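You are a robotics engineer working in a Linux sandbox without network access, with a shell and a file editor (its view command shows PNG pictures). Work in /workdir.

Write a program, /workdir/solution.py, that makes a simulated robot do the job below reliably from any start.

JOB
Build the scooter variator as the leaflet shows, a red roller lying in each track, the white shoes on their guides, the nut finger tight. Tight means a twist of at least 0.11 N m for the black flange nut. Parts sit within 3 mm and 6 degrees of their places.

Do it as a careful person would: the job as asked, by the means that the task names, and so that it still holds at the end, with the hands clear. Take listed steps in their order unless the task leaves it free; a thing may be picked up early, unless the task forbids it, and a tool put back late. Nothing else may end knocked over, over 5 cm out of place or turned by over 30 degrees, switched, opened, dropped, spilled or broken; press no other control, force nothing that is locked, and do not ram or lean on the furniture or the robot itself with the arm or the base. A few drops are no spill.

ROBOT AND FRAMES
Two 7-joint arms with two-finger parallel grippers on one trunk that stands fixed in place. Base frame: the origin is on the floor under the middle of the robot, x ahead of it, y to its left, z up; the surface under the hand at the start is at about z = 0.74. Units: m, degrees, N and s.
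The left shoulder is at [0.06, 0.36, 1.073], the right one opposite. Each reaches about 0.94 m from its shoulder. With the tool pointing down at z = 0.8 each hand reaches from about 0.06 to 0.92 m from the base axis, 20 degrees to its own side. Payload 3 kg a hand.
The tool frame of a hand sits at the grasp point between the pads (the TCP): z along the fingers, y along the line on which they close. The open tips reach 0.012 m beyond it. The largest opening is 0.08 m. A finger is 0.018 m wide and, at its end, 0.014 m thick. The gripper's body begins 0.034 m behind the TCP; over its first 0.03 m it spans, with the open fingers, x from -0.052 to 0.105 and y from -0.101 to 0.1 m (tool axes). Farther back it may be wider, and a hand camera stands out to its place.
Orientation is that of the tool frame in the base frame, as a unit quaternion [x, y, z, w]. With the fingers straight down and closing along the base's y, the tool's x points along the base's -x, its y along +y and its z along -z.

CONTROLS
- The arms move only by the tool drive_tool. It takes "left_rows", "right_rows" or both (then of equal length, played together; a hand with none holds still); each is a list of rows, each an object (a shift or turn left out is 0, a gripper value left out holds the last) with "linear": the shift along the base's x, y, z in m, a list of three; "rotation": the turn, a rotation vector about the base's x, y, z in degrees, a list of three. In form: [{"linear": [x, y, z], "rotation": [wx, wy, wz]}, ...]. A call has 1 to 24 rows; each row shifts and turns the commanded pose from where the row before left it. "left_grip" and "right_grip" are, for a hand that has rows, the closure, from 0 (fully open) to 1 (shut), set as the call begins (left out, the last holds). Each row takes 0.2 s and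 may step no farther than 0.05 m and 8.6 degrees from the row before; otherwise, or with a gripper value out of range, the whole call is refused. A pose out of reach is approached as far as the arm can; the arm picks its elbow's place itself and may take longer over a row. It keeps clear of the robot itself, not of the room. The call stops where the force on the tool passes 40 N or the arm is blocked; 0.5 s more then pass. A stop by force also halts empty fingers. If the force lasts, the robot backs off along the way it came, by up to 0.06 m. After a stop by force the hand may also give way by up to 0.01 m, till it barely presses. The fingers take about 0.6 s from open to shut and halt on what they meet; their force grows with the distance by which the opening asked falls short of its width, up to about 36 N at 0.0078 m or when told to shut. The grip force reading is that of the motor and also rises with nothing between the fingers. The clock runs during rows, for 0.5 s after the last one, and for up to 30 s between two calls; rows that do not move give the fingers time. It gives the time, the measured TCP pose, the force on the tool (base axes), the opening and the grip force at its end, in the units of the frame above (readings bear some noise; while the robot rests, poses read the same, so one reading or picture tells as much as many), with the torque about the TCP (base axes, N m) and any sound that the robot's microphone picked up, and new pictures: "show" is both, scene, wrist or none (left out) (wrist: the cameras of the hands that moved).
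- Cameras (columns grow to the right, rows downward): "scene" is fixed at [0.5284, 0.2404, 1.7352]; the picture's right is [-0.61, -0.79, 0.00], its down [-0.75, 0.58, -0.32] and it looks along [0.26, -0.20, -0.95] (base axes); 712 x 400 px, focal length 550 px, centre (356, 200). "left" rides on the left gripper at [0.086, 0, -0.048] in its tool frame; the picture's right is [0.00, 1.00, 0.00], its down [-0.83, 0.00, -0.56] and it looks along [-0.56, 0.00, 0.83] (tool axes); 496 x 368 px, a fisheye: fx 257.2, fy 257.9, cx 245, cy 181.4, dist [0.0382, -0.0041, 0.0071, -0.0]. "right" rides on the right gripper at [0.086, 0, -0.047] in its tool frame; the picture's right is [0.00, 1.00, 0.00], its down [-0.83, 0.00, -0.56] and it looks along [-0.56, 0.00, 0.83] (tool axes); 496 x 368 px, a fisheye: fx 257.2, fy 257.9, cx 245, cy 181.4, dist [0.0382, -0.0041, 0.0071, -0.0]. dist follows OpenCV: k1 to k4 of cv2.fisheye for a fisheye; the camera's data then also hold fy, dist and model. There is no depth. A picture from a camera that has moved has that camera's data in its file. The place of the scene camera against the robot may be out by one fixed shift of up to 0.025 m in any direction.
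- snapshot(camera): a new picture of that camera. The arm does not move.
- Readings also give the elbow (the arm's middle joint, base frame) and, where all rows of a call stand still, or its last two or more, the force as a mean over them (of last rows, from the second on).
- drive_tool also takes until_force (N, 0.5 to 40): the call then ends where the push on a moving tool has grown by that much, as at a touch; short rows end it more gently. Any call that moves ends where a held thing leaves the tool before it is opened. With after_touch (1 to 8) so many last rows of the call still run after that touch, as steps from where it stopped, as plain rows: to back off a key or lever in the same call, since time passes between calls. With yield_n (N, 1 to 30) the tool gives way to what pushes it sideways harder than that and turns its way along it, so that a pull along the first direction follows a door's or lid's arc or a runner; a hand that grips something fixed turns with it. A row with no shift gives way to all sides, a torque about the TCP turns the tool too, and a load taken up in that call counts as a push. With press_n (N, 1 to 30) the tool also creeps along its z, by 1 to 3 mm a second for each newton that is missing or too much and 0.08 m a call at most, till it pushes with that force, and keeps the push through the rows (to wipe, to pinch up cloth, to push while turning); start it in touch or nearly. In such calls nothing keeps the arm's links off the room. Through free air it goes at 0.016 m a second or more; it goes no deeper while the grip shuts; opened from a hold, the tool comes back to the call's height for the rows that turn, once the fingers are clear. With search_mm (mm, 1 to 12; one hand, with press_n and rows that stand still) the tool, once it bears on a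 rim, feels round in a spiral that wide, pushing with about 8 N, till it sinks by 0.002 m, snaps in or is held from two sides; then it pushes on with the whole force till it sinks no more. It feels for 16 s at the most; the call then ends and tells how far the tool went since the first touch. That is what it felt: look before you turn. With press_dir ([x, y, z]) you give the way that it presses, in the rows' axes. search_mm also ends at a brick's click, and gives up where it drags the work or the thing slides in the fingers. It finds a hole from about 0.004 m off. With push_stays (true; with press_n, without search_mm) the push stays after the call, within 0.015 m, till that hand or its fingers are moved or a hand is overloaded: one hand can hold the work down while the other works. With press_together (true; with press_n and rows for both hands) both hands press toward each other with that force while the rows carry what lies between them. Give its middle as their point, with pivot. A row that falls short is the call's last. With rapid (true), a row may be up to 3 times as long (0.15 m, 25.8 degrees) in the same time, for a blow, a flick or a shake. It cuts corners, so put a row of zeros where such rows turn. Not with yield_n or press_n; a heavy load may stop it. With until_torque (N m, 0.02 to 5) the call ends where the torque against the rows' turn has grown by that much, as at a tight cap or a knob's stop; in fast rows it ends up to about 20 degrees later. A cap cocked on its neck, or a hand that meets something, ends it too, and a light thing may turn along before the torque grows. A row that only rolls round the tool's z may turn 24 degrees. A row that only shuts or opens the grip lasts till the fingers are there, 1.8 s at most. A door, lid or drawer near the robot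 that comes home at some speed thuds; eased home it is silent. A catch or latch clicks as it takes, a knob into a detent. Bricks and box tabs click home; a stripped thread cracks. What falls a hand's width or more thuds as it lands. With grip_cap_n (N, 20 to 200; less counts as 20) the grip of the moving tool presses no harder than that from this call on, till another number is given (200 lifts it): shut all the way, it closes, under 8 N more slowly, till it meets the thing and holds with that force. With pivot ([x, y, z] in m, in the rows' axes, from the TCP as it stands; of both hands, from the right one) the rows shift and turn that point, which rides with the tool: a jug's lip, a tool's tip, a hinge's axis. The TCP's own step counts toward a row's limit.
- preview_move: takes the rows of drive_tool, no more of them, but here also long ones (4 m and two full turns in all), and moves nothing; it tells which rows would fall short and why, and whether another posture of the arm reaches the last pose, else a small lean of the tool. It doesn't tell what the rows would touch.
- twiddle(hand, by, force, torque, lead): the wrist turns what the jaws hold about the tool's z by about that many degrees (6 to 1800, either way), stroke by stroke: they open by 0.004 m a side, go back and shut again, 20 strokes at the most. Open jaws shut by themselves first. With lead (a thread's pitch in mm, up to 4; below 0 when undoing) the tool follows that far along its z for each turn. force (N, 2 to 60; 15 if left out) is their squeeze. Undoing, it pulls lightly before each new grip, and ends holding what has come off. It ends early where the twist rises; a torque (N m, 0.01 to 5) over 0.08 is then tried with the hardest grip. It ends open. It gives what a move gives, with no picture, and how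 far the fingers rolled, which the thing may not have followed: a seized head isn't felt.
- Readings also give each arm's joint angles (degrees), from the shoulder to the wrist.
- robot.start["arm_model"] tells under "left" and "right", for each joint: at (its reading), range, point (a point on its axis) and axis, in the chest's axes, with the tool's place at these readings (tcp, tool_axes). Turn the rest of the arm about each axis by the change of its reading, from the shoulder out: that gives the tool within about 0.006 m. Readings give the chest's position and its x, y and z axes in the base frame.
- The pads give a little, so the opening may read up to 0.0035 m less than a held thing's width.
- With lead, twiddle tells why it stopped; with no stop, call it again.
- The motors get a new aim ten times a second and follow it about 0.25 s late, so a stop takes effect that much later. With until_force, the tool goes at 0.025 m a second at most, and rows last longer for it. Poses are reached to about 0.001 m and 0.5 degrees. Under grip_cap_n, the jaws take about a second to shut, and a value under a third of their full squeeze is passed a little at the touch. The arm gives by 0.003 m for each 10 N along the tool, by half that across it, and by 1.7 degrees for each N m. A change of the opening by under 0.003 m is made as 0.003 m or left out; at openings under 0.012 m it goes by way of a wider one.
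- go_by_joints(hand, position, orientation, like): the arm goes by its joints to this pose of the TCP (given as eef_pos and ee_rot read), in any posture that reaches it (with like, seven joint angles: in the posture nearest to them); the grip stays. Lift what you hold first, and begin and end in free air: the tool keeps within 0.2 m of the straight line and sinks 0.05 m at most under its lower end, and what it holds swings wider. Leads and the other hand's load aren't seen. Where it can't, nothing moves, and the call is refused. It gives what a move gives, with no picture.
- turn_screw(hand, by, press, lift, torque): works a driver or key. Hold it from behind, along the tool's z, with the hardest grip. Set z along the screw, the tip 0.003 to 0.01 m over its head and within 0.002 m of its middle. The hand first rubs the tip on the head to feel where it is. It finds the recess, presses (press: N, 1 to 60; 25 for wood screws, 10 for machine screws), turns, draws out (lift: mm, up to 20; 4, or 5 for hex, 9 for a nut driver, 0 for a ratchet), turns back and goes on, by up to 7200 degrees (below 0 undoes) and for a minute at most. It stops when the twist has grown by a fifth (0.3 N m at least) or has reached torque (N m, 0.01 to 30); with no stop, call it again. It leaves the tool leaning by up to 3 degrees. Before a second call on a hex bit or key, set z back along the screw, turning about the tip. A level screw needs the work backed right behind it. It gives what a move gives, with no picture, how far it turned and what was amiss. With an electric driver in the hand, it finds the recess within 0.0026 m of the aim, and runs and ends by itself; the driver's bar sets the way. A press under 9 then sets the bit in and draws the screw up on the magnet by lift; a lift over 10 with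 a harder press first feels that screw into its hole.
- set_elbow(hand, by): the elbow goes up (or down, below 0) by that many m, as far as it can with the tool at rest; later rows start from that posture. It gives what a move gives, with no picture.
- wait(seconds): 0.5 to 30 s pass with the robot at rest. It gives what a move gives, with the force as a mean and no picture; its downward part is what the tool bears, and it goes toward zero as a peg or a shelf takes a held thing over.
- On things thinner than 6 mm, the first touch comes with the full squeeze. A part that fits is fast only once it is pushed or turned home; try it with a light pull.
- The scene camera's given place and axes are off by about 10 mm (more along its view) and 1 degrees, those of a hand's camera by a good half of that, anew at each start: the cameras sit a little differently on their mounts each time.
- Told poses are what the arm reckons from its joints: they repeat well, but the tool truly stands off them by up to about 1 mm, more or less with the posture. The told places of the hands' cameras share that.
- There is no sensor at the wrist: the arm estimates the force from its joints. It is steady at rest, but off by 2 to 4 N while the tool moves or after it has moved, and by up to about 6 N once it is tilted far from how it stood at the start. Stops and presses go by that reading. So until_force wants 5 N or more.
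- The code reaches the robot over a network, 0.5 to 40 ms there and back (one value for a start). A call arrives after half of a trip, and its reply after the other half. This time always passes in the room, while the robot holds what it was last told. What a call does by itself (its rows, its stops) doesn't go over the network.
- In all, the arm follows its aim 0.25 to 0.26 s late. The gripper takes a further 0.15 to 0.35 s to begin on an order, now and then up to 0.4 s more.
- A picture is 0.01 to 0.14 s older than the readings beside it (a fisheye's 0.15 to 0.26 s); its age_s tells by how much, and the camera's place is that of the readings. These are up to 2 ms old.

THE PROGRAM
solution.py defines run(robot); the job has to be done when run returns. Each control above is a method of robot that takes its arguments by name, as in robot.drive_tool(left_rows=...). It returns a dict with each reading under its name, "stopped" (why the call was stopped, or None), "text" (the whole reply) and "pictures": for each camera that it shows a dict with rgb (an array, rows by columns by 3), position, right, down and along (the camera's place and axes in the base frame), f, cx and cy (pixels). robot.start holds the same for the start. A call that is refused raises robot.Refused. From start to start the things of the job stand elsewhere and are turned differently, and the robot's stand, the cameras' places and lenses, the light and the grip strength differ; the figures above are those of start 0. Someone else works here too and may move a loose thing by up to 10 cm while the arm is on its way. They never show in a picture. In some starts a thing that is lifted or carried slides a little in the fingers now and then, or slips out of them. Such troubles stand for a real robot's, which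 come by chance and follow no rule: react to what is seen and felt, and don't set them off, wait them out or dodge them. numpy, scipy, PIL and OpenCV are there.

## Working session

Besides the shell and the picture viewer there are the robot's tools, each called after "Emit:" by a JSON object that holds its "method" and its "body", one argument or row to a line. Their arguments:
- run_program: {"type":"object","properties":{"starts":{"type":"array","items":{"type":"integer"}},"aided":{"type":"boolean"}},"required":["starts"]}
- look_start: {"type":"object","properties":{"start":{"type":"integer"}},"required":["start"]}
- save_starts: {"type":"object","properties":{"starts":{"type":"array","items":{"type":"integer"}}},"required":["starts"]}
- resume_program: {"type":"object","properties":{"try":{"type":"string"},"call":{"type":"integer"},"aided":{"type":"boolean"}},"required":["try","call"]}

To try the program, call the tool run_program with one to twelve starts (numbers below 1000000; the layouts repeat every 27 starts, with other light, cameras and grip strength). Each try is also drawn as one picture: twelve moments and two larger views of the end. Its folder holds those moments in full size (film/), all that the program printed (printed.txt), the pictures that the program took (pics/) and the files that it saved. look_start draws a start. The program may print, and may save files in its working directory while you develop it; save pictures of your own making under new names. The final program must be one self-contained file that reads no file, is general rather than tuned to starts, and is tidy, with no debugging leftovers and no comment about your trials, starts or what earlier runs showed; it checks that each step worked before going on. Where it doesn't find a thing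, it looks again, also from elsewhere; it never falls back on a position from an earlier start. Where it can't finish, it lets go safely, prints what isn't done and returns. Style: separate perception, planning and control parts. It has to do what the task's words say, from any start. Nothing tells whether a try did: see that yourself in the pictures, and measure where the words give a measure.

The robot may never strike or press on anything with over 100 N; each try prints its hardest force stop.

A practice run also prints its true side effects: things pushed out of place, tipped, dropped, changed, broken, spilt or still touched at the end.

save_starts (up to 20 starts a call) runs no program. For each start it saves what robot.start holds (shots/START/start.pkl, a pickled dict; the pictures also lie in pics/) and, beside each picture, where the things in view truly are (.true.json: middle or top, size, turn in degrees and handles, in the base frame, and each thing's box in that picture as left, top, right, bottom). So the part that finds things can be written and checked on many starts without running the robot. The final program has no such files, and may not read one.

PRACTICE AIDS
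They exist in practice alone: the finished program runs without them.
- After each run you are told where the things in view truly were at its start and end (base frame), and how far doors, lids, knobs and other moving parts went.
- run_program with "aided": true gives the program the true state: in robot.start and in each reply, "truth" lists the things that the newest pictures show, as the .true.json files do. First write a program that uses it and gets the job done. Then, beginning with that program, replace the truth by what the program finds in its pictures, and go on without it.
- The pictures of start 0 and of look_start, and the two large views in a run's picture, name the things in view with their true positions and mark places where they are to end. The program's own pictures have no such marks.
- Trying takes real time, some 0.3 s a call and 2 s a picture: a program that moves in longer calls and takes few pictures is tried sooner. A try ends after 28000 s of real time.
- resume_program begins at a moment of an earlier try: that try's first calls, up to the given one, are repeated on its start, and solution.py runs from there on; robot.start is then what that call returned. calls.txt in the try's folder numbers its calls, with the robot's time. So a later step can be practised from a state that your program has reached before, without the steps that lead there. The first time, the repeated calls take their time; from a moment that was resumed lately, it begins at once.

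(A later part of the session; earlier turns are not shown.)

```bash
cd /workdir; cat src/f_control.py; cat src/z_debug.py
```

```text
# ======================================================================================
# Control: one hand
# ======================================================================================


class Setback(Exception):
    """A step didn't work this time."""


class Hand:
    """Moves one arm, works its fingers and takes its camera's pictures.

    While it holds a part, grasp is the way it took it and held the part's pose in the tool frame."""

    SPAN = 80.0
    STILL = {"linear": [0, 0, 0]}
    ELBOW_UP = [0, 0, 0, 120, 0, 60, 0]

    def __init__(self, robot, side):
        self.robot, self.side, self.reply = robot, side, robot.start
        self.reach = Reach(side, 1000 * np.array(robot.start["chest position"]))
        self.mount = self.wood = None
        self.grasp = self.held = self.held_width = None

    def _read(self, name):
        return np.array(self.reply[f"{self.side}_{name}"], float)

    @property
    def pose(self):
        return pose(1000 * self._read("eef_pos"), Rotation.from_quat(self._read("ee_rot")).as_matrix())

    @property
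    def opening(self):
        return 1000 * float(self._read("gripper_width"))

    @property
    def is_wound(self):
        """Whether the upper arm has rolled so far that it may run into its stop."""
        return abs(self._read("joint angles")[2]) > (145 if self.grasp else 110)

    def _call(self, control, **arguments):
        try:
            self.reply = control(**arguments)
        except self.robot.Refused as refusal:
            raise Setback(f"the robot refused a move ({refusal})") from refusal
        return self.reply["stopped"] or ""

    def drive(self, rows, opening=None, **options):
        """One call of the drive; returns why it stopped short, if it did."""
        if opening is not None:
            options[f"{self.side}_grip"] = float(np.clip(1 - opening / self.SPAN, 0, 1))
        stopped = self._call(self.robot.drive_tool, **{f"{self.side}_rows": rows}, **options)
        if self.grasp and (self.opening < self.held_width - 3 or "left the tool" in stopped):
            name, self.grasp = self.grasp.kind.name, None
            raise Setback(f"the {name} slipped out of the fingers")
        return stopped

    def rows(self, frames, stride):
        rows, here = [], self.pose
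        for frame in frames:
            if np.linalg.norm(frame - here) > 1e-6:
                for there in self.reach.way(here, frame, stride):
                    rows.append({"linear": ((there[:3, 3] - here[:3, 3]) / 1000).tolist(),
                                 "rotation": turn_vector(there[:3, :3] @ here[:3, :3].T).tolist()})
                    here = there
        return rows + [self.STILL]

    def move(self, *frames, opening=None):
        """Goes through free air by way of these poses; gently, with a part in hand."""
        for left in (frames, frames[-1:], frames[-1:]):
            rows = self.rows(left, 20 if self.grasp else 40)
            for first in range(0, len(rows), 24):
                if self.drive(rows[first:first + 24], opening):
                    raise Setback(f"the {self.side} hand was stopped on its way")
            short = np.linalg.norm(self.pose[:3, 3] - frames[-1][:3, 3])
            if short < 4:
                return
        if short > 8:
            raise Setback(f"the {self.side} hand fell short of its aim")

    def unwind(self, frame):
        """Goes to a pose by the joints, into the posture with the elbow up."""
        self._call(self.robot.go_by_joints, hand=self.side, position=(frame[:3, 3] / 1000).tolist(),
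                   orientation=Rotation.from_matrix(frame[:3, :3]).as_quat().tolist(), like=self.ELBOW_UP)

    def rise(self, height):
        self.move(shifted(self.pose, height * UP))

    def withdraw(self, distance):
        """Draws the fingers back along their length or, where the arm is too short for that, upward."""
        frame = backed(self.pose, distance)
        self.move(frame if self.reach.stretch(frame) < Reach.LIMIT else shifted(self.pose, distance * UP))

    def hold_at(self, frame, within=0.6):
        """Goes to a pose nearby and trims what the arm is off by."""
        for _ in range(2):
            if np.linalg.norm(self.pose[:3, 3] - frame[:3, 3]) < within and np.linalg.norm(
                    turn_vector(self.pose[:3, :3] @ frame[:3, :3].T)) < 0.6:
                break
            self.move(frame)

    def feel(self, frame, force=8, stride=5):
        """Goes slowly to a pose; returns whether it got there without a touch."""
        stride = max(stride, np.linalg.norm(frame[:3, 3] - self.pose[:3, 3]) / 20)
        rows = self.rows([frame], stride)
        return not any(self.drive(rows[first:first + 24], until_force=force) for first in range(0, len(rows), 24))

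    def search(self, width, force=10):
        """Presses the held part down, feeling round for the way in."""
        self.drive([self.STILL] * 2, press_n=force, search_mm=width, press_dir=[0, 0, -1])

    def set_opening(self, opening):
        self.grasp = None
        self.drive([self.STILL] * 3, opening)

    def grip(self, grasp, held, slack):
        """Shuts the fingers on a part; returns how much wider it is than meant, which has to be within slack."""
        self.drive([self.STILL] * 4, 0)
        excess = self.opening + 0.9 - grasp.width
        if abs(excess) > slack:
            raise Setback(f"the fingers missed the {grasp.kind.name}")
        self.grasp, self.held, self.held_width = grasp, held, min(self.opening, grasp.width)
        return excess

    def look(self):
        self.drive([self.STILL], show="wrist")
        return Shot(self.reply["pictures"][self.side], self.pose, self.opening, self.mount, self.wood)

    def turn_by(self, angle):
        self.drive([{"rotation": [0, 0, angle / 3]}] * 3 + [self.STILL] * 2)

    def twiddle(self, torque, lead):
        """Runs what is between the fingers down its thread until it turns that hard, and lets it go."""
        self.grasp = None
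        for _ in range(4):
            stopped = self._call(self.robot.twiddle, hand=self.side, by=1800, force=20, torque=torque, lead=lead)
            if "torque asked" in stopped or "too hard" in stopped:
                break

    def wrench(self, by, squeeze):
        """Grips the flats between the fingers and turns them clockwise; returns whether they stood
        so fast that they pried the fingers apart."""
        self.drive([self.STILL] * 7, 0, grip_cap_n=squeeze)
        shut = self.opening
        for _ in range(by // 15):
            self.drive([{"rotation": [0, 0, -2.5]}] * 6 + [self.STILL] * 2)
            if self.opening > shut + 0.7:
                break
        pried = self.opening - shut
        self.drive([self.STILL] * 3, shut + 12, grip_cap_n=200)
        return pried > 0.7


# ---------------- practice wrapper (not part of the final program) ----------------
import pickle as _pk, os as _os, time as _time, traceback as _tb, sys as _sys
np.set_printoptions(precision=2, suppress=True, linewidth=200)
_DROP = []; _RNG = []; _CFG = {}
_LOG = open('log.txt', 'w'); _N = [0, 0]
def _log(*a): print(*a, file=_LOG, flush=True)
def _f(v): return ' '.join('%.1f' % a for a in np.ravel(v))
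def _rel(a, b):
    return _f(a[:3, 3] - b[:3, 3]) + ' / ' + _f(turn_vector(a[:3, :3] @ b[:3, :3].T))
class _Robot:
    def __init__(s, robot): s._r = robot; s.start = robot.start; s.Refused = robot.Refused
    def __getattr__(s, name):
        def call(**k):
            if name == 'drive_tool' and _DROP and _DROP[0]:
                _DROP.clear(); key = [a for a in k if a.endswith('rows')][0]; side = key[:-5]; rows = k[key]
                n = int(_RNG[0].integers(int(_CFG.get('late', 0) * (len(rows) - 3)), max(1, len(rows) - 2))); _log('*** DROP at row', n, 'of', len(rows))
                if n: call(**{key: rows[:n]})
                call(**{key: rows[n:n + 3], side + '_grip': 0.4})
                r = dict(call(**{key: [Hand.STILL] * 2, side + '_grip': 0.55})); r['stopped'] = 'left the tool'; return r
            r = getattr(s._r, name)(**k); _N[0] += 1
            side = k.get('hand') or ('left' if 'left_rows' in k else 'right')
            opts = {a: b for a, b in k.items() if not a.endswith('rows') and a not in ('hand', 'press_dir')}
            if side + '_eef_pos' in r:
                _log('  #%d' % _N[0], side[0], name if name != 'drive_tool' else len(k[side + '_rows']), *['%s=%s' % (a[-9:], round(b, 2) if isinstance(b, float) else b) for a, b in opts.items()],
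                     '|', _f(np.array(r[side + '_eef_pos']) * 1e3), 'F', _f(r[side + '_force']), 'w%.1f' % (r[side + '_gripper_width'] * 1e3), (r['stopped'] or '')[:90], 'j3=%d' % r[side + '_joint angles'][2] if abs(r[side + '_joint angles'][2]) > 70 else '',
                     *[l for l in r['text'].split('\n') if l.split(':')[0] not in r and 'joints allow a turn' not in l and l[:90] != (r['stopped'] or '')[:90] and not l.startswith('picture')][:3])
            s.last = r
            return r
        return call
def _wrap(owner, name, before=None, after=None):
    old = getattr(owner, name) if not isinstance(owner, dict) else owner[name]
    def new(*a, **k):
        if before: before(*a, **k)
        r = old(*a, **k)
        if after: after(r, *a, **k)
        return r
    if isinstance(owner, dict): owner[name] = new
    else: setattr(owner, name, new)
_KN = {k.name: k for k in KINDS}
def _parts(job): return [(p.kind.name, p.pose, p.rest, p.score, p.stray) for p in job.bench.parts]
_TN = {'pulley sleeve': SLEEVE, 'ramp plate': PLATE, 'red roller weight': ROLLER, 'white guide shoe': SHOE, 'black flange nut': NUT}
def _truth(hand, kind, near):
    ts = [t for t in (hand.reply.get('truth') or []) if _TN.get(t['name']) is kind]
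    if not ts: return ''
    t = min(ts, key=lambda t: np.linalg.norm(np.array(t['centre']) * 1e3 - near))
    return 'true ' + _f(np.array(t['centre']) * 1e3 - near) + ' yaw %d' % t['yaw']
def _seats(job): return [(s.kind.name, s.yaw) for s in job.bench.seated] if job.bench else []
def _save_shot(shot, hand):
    _N[1] = shot.n = _N[0]; job = _JOB[0]
    _pk.dump(dict(pic=hand.reply['pictures'][hand.side], hand=shot.hand, opening=shot.opening, mount=hand.mount, wood=hand.wood, truth=hand.reply.get('truth'),
                  kind=hand.grasp and hand.grasp.kind.name, held=hand.held, fixture=job.bench and job.bench.fixture, base=job.bench and job.bench.base, parts=job.bench and _parts(job),
                  seated=_seats(job), racks=job.bench and job.bench.racks, upset=job.bench and [k.name for k in job.bench.upset]), open('s%03d.pkl' % _N[0], 'wb'))
def _checkpoint(job, seat, tag='fit'):
    _log('===', tag, seat.kind.name, seat.yaw, 'call', _N[0], 'clock', job.robot.__dict__.get('last', {}).get('clock'))
    _pk.dump(dict(hands=[(None, h.mount, h.wood) for h in (job.fitter, job.helper)], fixture=job.bench.fixture, base=job.bench.base, seen=job.bench.seen, wood=job.bench.wood,
                  racks=job.bench.racks, upset=[k.name for k in job.bench.upset], parts=_parts(job), seated=_seats(job), n=_N[0], busy=job.busy.side, tag=tag, steps=len(STEPS) - STEPS.index(job.steps[0]), letdowns=job.planner.letdowns, posts=job.posts, reference=[s.n for s in job.reference], refs=[s.__dict__ | {'blockers': None, '_red': None, '_field': None} for s in job.reference] if tag == 'recover' or seat in [s[0] for s in STEPS] else None), open('cp%03d.pkl' % _N[0], 'wb'))
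def _known(job): _log('known:', *['%s%s(%s)%.2f' % (p.kind.name[:3], p.rest or '', ','.join('%.0f' % v for v in p.middle), p.score) for p in job.bench.parts if len(job.bench.upset) == 0 or p.kind.tint in [k.tint for k in job.steps[0][0:1] for k in [k.kind]]])
_wrap(Hand, 'look', after=_save_shot)
_wrap(Job, 'fetch', before=_checkpoint)
_wrap(Job, 'recover', before=lambda job, seats: _checkpoint(job, seats[0], 'recover'))
_wrap(Job, 'survey', after=lambda r, job: _known(job))
_wrap(Job, 'pick', before=lambda job, hand, part, g, slack: _log('pick', hand.side, part.kind.name, part.rest, _f(part.middle), 'w%d yaw %.0f tilt %d cant %d skew %d off %d stretch %.0f' % (g.width, hand.reach.yaw(g.pose), g.tilt, g.cant, g.skew, g.offset, hand.reach.stretch(g.pose))))
_wrap(Job, 'push', before=lambda job, hand, p, a, b: _log('push', hand.side, p.kind.name, p.rest, _f(p.middle), 'by', _f(b[:3, 3] - a[:3, 3]), 'axis', a[:3, 2]))
_wrap(Job, 'put_down', before=lambda job, hand, f, p: _log('put', hand.side, p.kind.name, p.rest, _f(p.middle)))
_wrap(Job, 'fixture_in', after=lambda r, job, shot: _log(' fixture', _rel(r @ pose((0, 0, 50)), job.bench.fixture @ pose((0, 0, 50))), '%.2f' % (shot.match(job.bench.shape, r)[0] or 0)))
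_wrap(Hand, 'turn_by', before=lambda hand, a: _log(' turn by %.2f from %.2f' % (a, bearing(hand.pose[:3, 0]))), after=lambda r, hand, a: _log(' to %.2f' % bearing(hand.pose[:3, 0])))
_wrap(Seat, 'twist', after=lambda r, seat, f: seat.kind is PLATE and _log(' twist %.2f' % r))
_wrap(Job, 'evidence', after=lambda r, job, seat, shots: _log(' evidence', seat.kind.name, seat.yaw, len(shots), '%.2f' % r))
def _maybe_drop(job, hand, goal, opening=None):
    left = _CFG.get('drops', {})
    if hand.grasp and left.get(hand.grasp.kind.name[:3], 0) > 0 and _RNG[0].random() < _CFG.get('p', 0.6):
        left[hand.grasp.kind.name[:3]] -= 1; job.make_way_for(hand); _DROP.append(True)
_wrap(Job, 'travel', before=_maybe_drop)
_wrap(globals(), 'in_hand', after=lambda r, shot, kind, e, lifted: _log(' in hand' if lifted else ' gripped', _rel(r[0] @ pose(kind.middle), e @ pose(kind.middle)), '%.2f' % r[1], _truth(_JOB[0].busy, kind, apply(shot.hand @ r[0], kind.middle))))
_wrap(Bench, 'identify', after=lambda p, bench, shots, *a: len(shots) > 1 and _log(' seen', *((p.kind.name, p.rest, _f(p.middle), '%.2f' % p.score, _truth(_JOB[0].busy, p.kind, p.middle)) if p else ('nothing',))))
_wrap(Job, 'inspect', after=lambda r, job, place, d: (_log('inspect', _f(place), d), _known(job)))
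_wrap(Bench, 'compare', after=lambda r, bench, *a: (_log('compared'), _known(_JOB[0])))
_print = print
def print(*a, **k):
    if not k: _log('!!!', *a); a = ('#%d' % _N[0],) + a
    _print(*a, **k)
_JOB = [None]
def run(robot):
    robot = _Robot(robot); cfg = _CFG; cfg.update(eval(open('/workdir/cfg.txt').read()))
    _RNG.append(np.random.default_rng(cfg.get('seed', 0) + int(abs(robot.start['left_eef_pos'][0]) * 1e5)))
    cp = None
    if robot.start.get('clock', 0) > 0.5:
        cp = _pk.load(open('/workdir/' + cfg['cp'], 'rb')); _N[0] = cp['n']
        import glob as _g
        for f in sorted(_g.glob('/workdir/' + _os.path.dirname(cfg['cp']) + '/cp*.pkl'))[::-1]:
            if cp['refs'] is None and int(f[-7:-4]) < cp['n']: cp['refs'] = _pk.load(open(f, 'rb'))['refs']
    job = _JOB[0] = Job(robot)
    if cp:
        for h, v in zip((job.fitter, job.helper), cp['hands']): _, h.mount, h.wood = v
        job.bench = Bench(cp['fixture'], cp['base']); job.bench.seen, job.bench.wood = cp['seen'], cp['wood']
        job.bench.racks = cp['racks']; job.bench.upset = {_KN[k] for k in cp.get('upset', [])}
        job.bench.parts = [Part(_KN[n], *r) for n, *r in cp['parts']]
        job.planner = Planner(job.bench, job.fitter.reach, job.helper.reach); job.planner.letdowns = [l if isinstance(l, tuple) else (l[:3, 3], l) for l in cp['letdowns']]
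        job.bench.seated = [s for seats in STEPS for s in seats if (s.kind.name, s.yaw) in cp['seated']]
        job.busy = job.fitter if cp['busy'] == 'left' else job.helper
        job.steps = job.steps[-cp['steps']:]; job.posts = cp['posts']; job.reference = [Shot.__new__(Shot) for _ in cp['refs']]
        for s, d in zip(job.reference, cp['refs']): s.__dict__.update(d)
        job.prepare = (lambda: job.recover(job.steps[0])) if cp['tag'] == 'recover' else (lambda: None)
    if 'upto' in cfg: job.steps = [s for s in job.steps if STEPS.index(s) < cfg['upto']]
    if 'attempts' in cfg: Job.ATTEMPTS = cfg['attempts']
    if 'hook' in cfg:
        exec(open('/workdir/' + cfg['hook']).read(), globals())
        try: hook(job)
        except SystemExit: return
    t0 = _time.time()
    try: job.run()
    except Exception: _log(_tb.format_exc()); _print(_tb.format_exc()[-200:])
    _log('end; real time %.0f' % (_time.time() - t0), 'clock', robot.last.get('clock'))
```

```bash
cd /workdir; cat src/g_task.py
```

```text
# ======================================================================================
# The job
# ======================================================================================

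BENCH_LEVEL = 740.0
PLATE_PLAY = 0.7
THREAD_PITCH, NUT_TORQUE, NUT_SQUEEZE = 1.25, 0.3, 30
STEPS = ([Seat(SLEEVE)], [Seat(ROLLER, yaw) for yaw in TRACKS], [Seat(PLATE)],
         [Seat(SHOE, yaw) for yaw in GUIDES], [Seat(NUT)])


class Job:
    """Builds the variator step by step, checking each step before the next."""

    ATTEMPTS = 10

    def __init__(self, robot):
        self.robot = robot
        self.fitter, self.helper = Hand(robot, "left"), Hand(robot, "right")
        self.busy = self.fitter
        self.bench = self.planner = None
        self.steps = list(STEPS)
        self.posts, self.reference = [], []

    # ---- getting about ----

    def park(self, hand):
        shoulder = hand.reach.shoulder
        goal = tool(shoulder + (440, np.sign(shoulder[1]) * 60, -70), 0)
        if hand.is_wound:
            hand.rise(max(0, BENCH_LEVEL + 220 - hand.pose[2, 3]))
            hand.unwind(goal)
        elif np.linalg.norm(hand.pose - goal) > 5:
            hand.move(shifted(hand.pose, max(0, BENCH_LEVEL + 170 - hand.pose[2, 3]) * UP), goal)

    def make_way_for(self, hand):
        self.park(self.helper if hand is self.fitter else self.fitter)
        self.busy = hand

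    def travel(self, hand, goal, opening=None):
        self.make_way_for(hand)
        if hand.is_wound:
            self.park(hand)
        room = Room(self.bench)
        if hand.grasp:
            points, load = hand_points(round(hand.opening)), apply(hand.held, hand.grasp.kind.shape.points)
            hand.move(*room.carriage(hand.reach, hand.pose, goal, points, load))
        else:
            hand.move(*room.route(hand.reach, hand.pose, goal), opening=opening)

    # ---- looking ----

    def look(self, hand):
        shot = hand.look()
        load = [(hand.grasp.kind.shape, shot.hand @ hand.held)] if hand.grasp else []
        return shot.among(self.bench.bodies() + load)

    def fixture_in(self, shot):
        """The fixture's pose as this shot shows it, which takes in the arm's own error there."""
        fixture = self.bench.fixture
        return refine([shot], self.bench.shape, fixture, fixture @ pose((0, 0, 50)), [1, 1, 0.7, 0.15, 0.15, 0.3])

    def trued(self, shot):
        """The shot with its pose corrected, so that it shows the fixture where that is known to be."""
        shot.hand = self.bench.fixture @ invert(self.fixture_in(shot)) @ shot.hand
        return shot

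    def view_from(self, post):
        """A shot of the variator from one of the posts, which are the same every time."""
        self.travel(self.fitter, post, Hand.SPAN)
        return self.trued(self.look(self.fitter))

    def overviews(self):
        """Pictures of the whole bench: those of the start, then new ones from other places."""
        for name in ("left", "right", "scene"):
            yield Picture(self.robot.start["pictures"][name])
        for ahead, hand in itertools.product((560, 640), (self.fitter, self.helper)):
            self.make_way_for(hand)
            hand.move(tool((ahead, 0.4 * hand.reach.shoulder[1], BENCH_LEVEL + 280), 180, 25, 0))
            yield hand.look()

    def calibrate(self, hand, fixture, views):
        self.make_way_for(hand)
        shots = []
        for offset, yaw, tilt, toward, opening in views:
            hand.move(tool(fixture[:3, 3] + offset, yaw, tilt, toward), opening=opening)
            shots.append(hand.look())
        hand.mount, base, pulley, score = calibrate(shots, fixture)
        if score < 0.5:
            raise Setback("the pulley can't be made out")
        hand.wood = wood_chroma(shots, base)
        return base, pulley

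    def find_fixture(self):
        """Finds the fixture, and by looking at it from all sides, how each camera sits on its hand."""
        for picture in self.overviews():
            rough = find_base(picture, picture.told, np.array([650, 0, BENCH_LEVEL]), 450)
            if rough is None:
                continue
            try:
                rough, _ = self.calibrate(self.helper, rough, [
                    ((-35, -20, 140), 10, 13, 30, 80), ((-35, -20, 140), 100, 15, 30, 20),
                    ((-25, -10, 130), 160, 17, 30, 48), ((-15, -5, 120), 210, 30, 30, 80)])
                base, pulley = self.calibrate(self.fitter, rough, [
                    ((-10, 2, 120), 80, 0, 0, 80), ((-10, 2, 120), -10, 0, 0, 48), ((-10, 2, 120), -100, 0, 0, 80),
                    ((-10, 2, 120), -190, 0, 0, 20), ((-20, 8, 120), -200, 30, -20, 80)])
                return Bench(pose(pulley[:3, 3], spin(bearing(pulley[:3, 0]))), base)
            except Setback as setback:
                print(f"Setback: {setback}.")
        raise Setback("the fixture is not to be found")

    def survey(self):
        """Looks over the bench on both sides of the fixture."""
        centre = self.bench.fixture[:3, 3]
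        views = [(self.fitter, (-45, 260, 170), 30, 0), (self.fitter, (-165, 140, 170), 20, 0),
                 (self.helper, (-65, -140, 150), 30, 20), (self.helper, (-35, -310, 150), 30, 0),
                 (self.helper, (-125, -260, 210), 25, 0)]
        for hand, offset, tilt, toward in views:
            self.make_way_for(hand)
            high = shifted(hand.pose, max(0, centre[2] + 150 - hand.pose[2, 3]) * UP)
            hand.move(high, tool(centre + offset, 180 + toward, tilt, toward), opening=Hand.SPAN)
            shot = self.look(hand)
            self.bench.map_wood(shot)
            self.bench.find_racks(shot)
            self.bench.observe(shot.among(self.bench.bodies()))

    def inspect(self, place, distance):
        """Takes in a shot of a place from above, by whichever hand gets there more easily."""
        target = place * (1, 1, 0) + (self.bench.level + (BASE_TOP + 1) * self.bench.is_on_fixture(place, 8)) * UP
        cost, frame, hand = min(((*self.planner.viewpoint(hand.reach, hand.pose, hand.mount, target, distance), hand)
                                 for hand in (self.fitter, self.helper)), key=lambda view: view[0])
        if cost < NEVER:
            self.travel(hand, frame, Hand.SPAN)
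            self.bench.observe(self.look(hand))

    def study(self, hand, part):
        """Slanting shots of a part from three sides, which tell how it has come to lie."""
        shots = []
        for _ in range(3):
            cost, frame = self.planner.viewpoint(hand.reach, hand.pose, hand.mount, part.middle, 130,
                                                 CAMERA_SLANT, shots)
            if cost < NEVER:
                self.travel(hand, frame, Hand.SPAN)
                shots.append(self.look(hand))
        return shots

    def lookouts(self, kind):
        """(place, distance) for each look in a search: at the parts that this kind may have been taken
        for, then all over the bench, nearest places first, and once more with less taken for granted."""
        centre, last = self.bench.fixture[:3, 3], self.busy.pose[:3, 3]
        places = sorted((centre + (x, y, 0) for x in (-140, 90) for y in (-440, -280, -120, 0, 120, 280)),
                        key=lambda place: gap(place, last))
        for distance in (260, 190):
            for part in sorted(self.bench.parts, key=lambda part: part.score):
                if part.kind.tint == kind.tint and part.score < CLEAR_MATCH:
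                    yield part.middle, 150
            yield from ((place, distance) for place in places)
            self.bench.upset.add(kind)
            for part in self.bench.parts:
                part.score = min(part.score, FAIR_MATCH)

    def choose(self, seat):
        """The next move toward filling a seat. Searches the bench for as long as there is none."""
        for lookout in self.lookouts(seat.kind):
            hopeful = [part for part in self.bench.of_kind(seat.kind) if self.planner.is_hopeful(part)]
            move = self.planner.next_move(hopeful, seat)
            if move is not None:
                return move
            self.inspect(*lookout)
        move = self.planner.next_move(self.bench.of_kind(seat.kind), seat)
        if move is None:
            raise Setback(f"no {seat.kind.name} is to be seen within reach")
        return move

    # ---- taking up and setting down ----

    def locate(self, hand, part, grasp):
        """Comes up to a part and measures it from two distances; None if it isn't as it was known.
        A stray has just been measured from the posts."""
        if part.stray:
            self.travel(hand, backed(grasp.pose, 105), grasp.opening)
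            return part
        around = self.study(hand, part) if part.kind in self.bench.upset and part.kind.tint == "grey" else []
        self.travel(hand, backed(grasp.pose, 105), grasp.opening)
        far = self.look(hand)
        hand.move(backed(grasp.pose, 42))
        near = self.look(hand)
        around = [shot for shot in around + [far] if showing(shot, part)[1] > 0.5] or [far]
        seen = self.bench.identify(around + [near], near.pixels(part.anchor), self.bench.loose_kinds(part.kind.tint))
        self.bench.parts.remove(part)
        if seen is None:
            self.bench.observe(far)
        else:
            seen.score = 1.0
            self.bench.add(seen)
        self.bench.observe(near)
        same = seen in self.bench.parts and (seen.kind, seen.rest) == (part.kind, part.rest)
        return seen if same and np.linalg.norm(seen.middle - part.middle) < 7 else None

    def pick(self, hand, part, grasp, slack):
        """Takes hold of a part, its width within slack of what is meant.
        Returns False, and leaves it alone, if it has to be taken another way."""
        self.planner.letdowns.append((part.middle, grasp.pose))
        part = self.locate(hand, part, grasp)
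        if part is None:
            return False
        grasp.aim_at(part)
        if (Room(self.bench, part).headroom(grasp.pose, hand_points(grasp.opening)) < -2.5
                or max(hand.reach.stretch(backed(grasp.pose, back)) for back in (0, 24)) > Reach.LIMIT + 3):
            return False
        hand.move(backed(grasp.pose, 24))
        if not hand.feel(grasp.pose) and np.linalg.norm(hand.pose[:3, 3] - grasp.pose[:3, 3]) > 2.5:
            raise Setback(f"the fingers met something at the {part.kind.name}")
        hand.hold_at(grasp.pose, 1.0)
        held = grasp.held.copy()
        held[[0, 2], 3] = (invert(hand.pose) @ grasp.pose @ held)[[0, 2], 3]
        if hand.grip(grasp, held, slack) > 1.6 and not hand.feel(shifted(hand.pose, 8 * UP), 12):
            hand.set_opening(grasp.opening)
            raise Setback(f"the fingers caught something fixed beside the {part.kind.name}")
        self.planner.letdowns.pop()
        self.bench.take(part)
        return True

    def put_down(self, hand, frame, part):
        self.travel(hand, shifted(frame, 6 * UP))
        spare = apply(frame, hand_points(round(hand.opening)))[:, 2].min() - self.bench.level
        hand.feel(shifted(frame, -min(4, spare - 1) * UP), 6, 2.5)
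        hand.set_opening(hand.opening + 12)
        self.bench.add(part)
        hand.withdraw(30)

    def push(self, hand, part, start, end):
        """Slides a part along with the shut fingers, and looks at where it has got to."""
        self.planner.letdowns.append((part.middle, start))
        if not part.stray:
            self.inspect(part.middle, 150)
        if part in self.bench.parts:
            self.travel(hand, backed(start, 60), 0)
            hand.move(backed(start, 24))
            if hand.feel(start):
                hand.feel(end)
            self.bench.parts.remove(part)
            self.bench.upset.add(part.kind)
            hand.withdraw(40)
            self.inspect(part.middle + end[:3, 3] - start[:3, 3], 170)

    def fetch(self, seat):
        """Gets a part for this seat into the fitting hand, by way of a nearer place if need be."""
        for _ in range(10):
            move = self.choose(seat)
            hand = self.fitter if move.reach is self.fitter.reach else self.helper
            if isinstance(move, Push):
                self.push(hand, move.part, move.start, move.end)
            elif isinstance(move, Ferry):
                if self.pick(hand, move.part, move.grasp, 7):
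                    self.put_down(hand, move.release, move.landed)
            elif self.pick(hand, move.part, move.grasp, 1.6):
                self.measure_held(lifted=False)
                return
            if move.part.stray:
                raise Setback(f"a {seat.kind.name} had strayed onto the fixture")
        raise Setback(f"the {seat.kind.name} didn't come within reach")

    # ---- fitting ----

    def measure_held(self, lifted):
        """Measures how the part sits in the fitting hand; returns the shot."""
        hand = self.fitter
        shot = self.look(hand)
        held, score = in_hand(shot, hand.grasp.kind, hand.held, lifted)
        if hand.grasp.kind is ROLLER:
            return shot
        if score > FAIR_MATCH:
            hand.held = held
        elif score > 0 and lifted:
            raise Setback(f"the {hand.grasp.kind.name} has shifted in the fingers")
        return shot

    def sight(self):
        """Measures how the part sits in the fingers now; returns the fixture's pose as seen with it."""
        return self.fixture_in(self.measure_held(lifted=True))

    def approach(self, seat):
        """Brings the held part over its seat; returns the seat's turn that it is aimed at, and the fixture."""
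        hand, fixture = self.fitter, self.bench.fixture
        for looked in (False, True, True, True):
            cost, equal = self.planner.seating(Room(self.bench), seat, hand.held)
            if cost == NEVER:
                break
            frame = seat.tool_pose(fixture, equal, hand.held, seat.entry + 20)
            if looked and np.linalg.norm(turn_vector(frame @ invert(hand.pose))) < 16:
                return equal, fixture
            self.travel(hand, frame)
            fixture = self.sight()
        raise Setback(f"the {seat.kind.name} sits badly in the fingers")

    def press_down(self, frame, slack):
        """Lowers the held part to a tool pose, feeling for the way where it catches; returns whether it got there."""
        hand = self.fitter
        for searching in (False, False, True, False, True, False):
            if searching:
                hand.search(2)
                frame = pose((*hand.pose[:2, 3], frame[2, 3]), frame[:3, :3])
            else:
                hand.feel(frame, 7)
            if hand.pose[2, 3] < frame[2, 3] + slack:
                return True
        return False

    def lower(self, seat, equal, fixture):
        """Lowers the held part into its seat, with a look before each narrow; returns whether it got there."""
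        hand = self.fitter
        for height in seat.narrows:
            if not self.press_down(seat.tool_pose(fixture, equal, hand.held, height + 6), 2):
                return False
            if hand.pose[2, 3] > seat.tool_pose(fixture, equal, hand.held, height)[2, 3]:
                fixture = self.sight()
                hand.hold_at(seat.tool_pose(fixture, equal, hand.held, height + 3))
        return self.press_down(seat.tool_pose(fixture, equal, hand.held, seat.depth), seat.slack)

    def draw_back(self):
        """Lets go of a part in the variator, and looks at it from there."""
        hand = self.fitter
        hand.set_opening(hand.opening + 6)
        hand.rise(45)
        hand.set_opening(50)
        return self.trued(self.look(hand))

    def insert(self, seat):
        hand = self.fitter
        for _ in range(3):
            equal, fixture = self.approach(seat)
            if self.lower(seat, equal, fixture):
                break
            hand.feel(shifted(hand.pose, (seat.entry + 20) * UP), 20)
        else:
            raise Setback(f"the {seat.kind.name} doesn't go in")
        if seat.kind is NUT:
            hand.twiddle(NUT_TORQUE, THREAD_PITCH)
        self.bench.seated.append(seat)
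        if self.evidence(seat, [self.draw_back()]) < SURE_MATCH:
            self.verify([seat])

    def straddle(self, part):
        """Brings the open fingers down on either side of a part on the shaft; returns whether they got there."""
        hand, grasp = self.fitter, self.planner.turning(part)
        above = shifted(grasp.pose, (hand.pose[2, 3] - grasp.pose[2, 3]) * UP)
        hand.move(above, backed(grasp.pose, 22), opening=grasp.opening)
        return hand.feel(grasp.pose)

    def square_plate(self):
        """Turns the ramp plate until its notches are centred on the guides, as the shoes need."""
        hand, fixture, seat = self.fitter, self.bench.fixture, Seat(PLATE)

        def twist(shots):
            plate = on_seat(shots, PLATE, fixture @ seat.pose)
            return seat.twist(invert(fixture) @ plate.pose) if plate.score > SEAT_MATCH else 0

        for _ in range(4):
            if abs(twist([self.view_from(post) for post in self.posts])) < PLATE_PLAY:
                return
            if self.straddle(Part(PLATE, fixture @ seat.pose)):
                hand.set_opening(0)
                for _ in range(2):
                    hand.turn_by(-twist([self.trued(self.look(hand))]))
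                hand.set_opening(hand.opening + 12)
            hand.rise(45)

    def tighten(self, seat):
        """Turns the nut until it sits low on its thread and stands fast against the fingers."""
        hand = self.fitter
        for _ in range(6):
            nut = on_shaft([self.view_from(self.posts[1])], self.bench.fixture)
            if nut.score < FAIR_MATCH:
                break
            self.straddle(nut)
            tight = seat.holds(invert(self.bench.fixture) @ nut.pose) and hand.wrench(90, NUT_SQUEEZE)
            if not tight:
                hand.twiddle(NUT_TORQUE, THREAD_PITCH)
            hand.rise(40)
            if tight:
                return
        raise Setback("the nut doesn't come tight")

    # ---- checking ----

    def evidence(self, seat, shots):
        """How clearly the shots show a part that sits right in a seat, or the nut on its thread."""
        if seat.kind is NUT:
            return on_shaft(shots, self.bench.fixture).score
        part = on_seat(shots, seat.kind, self.bench.fixture @ seat.pose)
        return part.score * seat.holds(invert(self.bench.fixture) @ part.pose)

    def review(self, seats):
        """Looks at the variator from above and from the side, and notes which of these seats are filled."""
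        shots = [self.view_from(post) for post in self.posts]
        filled = [seat for seat in seats if self.evidence(seat, shots) > SEAT_MATCH]
        self.bench.seated = [seat for seat in self.bench.seated if seat not in seats] + filled
        return shots

    def verify(self, seats):
        shots = self.review(seats)
        if self.unfilled(seats):
            raise Setback(f"a {seats[0].kind.name} doesn't sit right")
        return shots

    def unfilled(self, seats):
        return [seat for seat in seats if self.bench is None or seat not in self.bench.seated]

    # ---- the whole ----

    def prepare(self):
        self.bench = self.find_fixture()
        self.planner = Planner(self.bench, self.fitter.reach, self.helper.reach)
        hand, middle = self.fitter, apply(self.bench.fixture, PLATE_TOP * UP)
        self.survey()
        self.posts = [self.planner.viewpoint(hand.reach, tool(middle, -90), hand.mount, middle, *view)[1]
                      for view in ((160, 0), (142, CAMERA_SLANT))]
        self.reference = self.review([])

    def let_go(self):
        """Sets down what the busy hand holds, and draws it back."""
        hand = self.busy
        if hand.grasp:
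            part = Part(hand.grasp.kind, hand.pose @ hand.held)
            seat = STEPS[KINDS.index(part.kind)][0]
            ferry = self.planner.landing(Room(self.bench), part, seat, [(0, hand.reach, hand.grasp, hand.held)])
            if ferry is None:
                raise Setback(f"there is no room to set the {part.kind.name} down")
            return self.put_down(hand, ferry.release, ferry.landed)
        hand.set_opening(min(max(hand.opening + 6, 24), Hand.SPAN))
        hand.withdraw(30)

    def recover(self, seats):
        """After a setback: frees the hand, and looks at how things lie where it happened."""
        place = self.busy.pose[:3, 3]
        self.bench.upset.add(seats[0].kind)
        self.let_go()
        self.inspect(place, 230)
        if seats[0].kind is SHOE and self.unfilled(seats) == seats:
            self.square_plate()
        self.bench.compare(self.review(seats), self.reference, seats[0].kind)

    def complete(self, seats):
        """Does one step of the leaflet."""
        for attempt in range(self.ATTEMPTS + len(seats)):
            try:
                if attempt:
                    self.recover(seats)
                for seat in self.unfilled(seats):
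                    self.fetch(seat)
                    self.insert(seat)
                if seats[0].kind is PLATE:
                    self.square_plate()
                if seats[0].kind is NUT:
                    self.tighten(seats[0])
                self.reference = self.verify(seats)
                self.bench.parts = [part for part in self.bench.parts if part.kind is not seats[0].kind]
                return
            except Setback as setback:
                print(f"Setback: {setback}.")
        raise Setback(f"the {seats[0].kind.name} step keeps going wrong")

    def stand_clear(self):
        """Leaves both hands empty and away from the work, as far as that can be done."""
        actions = [self.let_go] if self.busy.opening < Hand.SPAN - 5 else []
        for action in actions + [functools.partial(self.park, hand) for hand in (self.busy, self.fitter, self.helper)]:
            try:
                action()
            except Setback as setback:
                print(f"Setback: {setback}.")

    def run(self):
        try:
            self.prepare()
            while self.steps:
                self.complete(self.steps[0])
                self.steps.pop(0)
            print("The variator is built and its nut is tight.")
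        except Setback as setback:
            left = [f"{seats[0].kind.name} ({len(self.unfilled(seats))} of {len(seats)} not in place)"
                    for seats in self.steps]
            print(f"Giving up, as {setback}. Not done: {', '.join(left)}, tightening the nut.")
        finally:
            self.stand_clear()


def run(robot):
    Job(robot).run()
```

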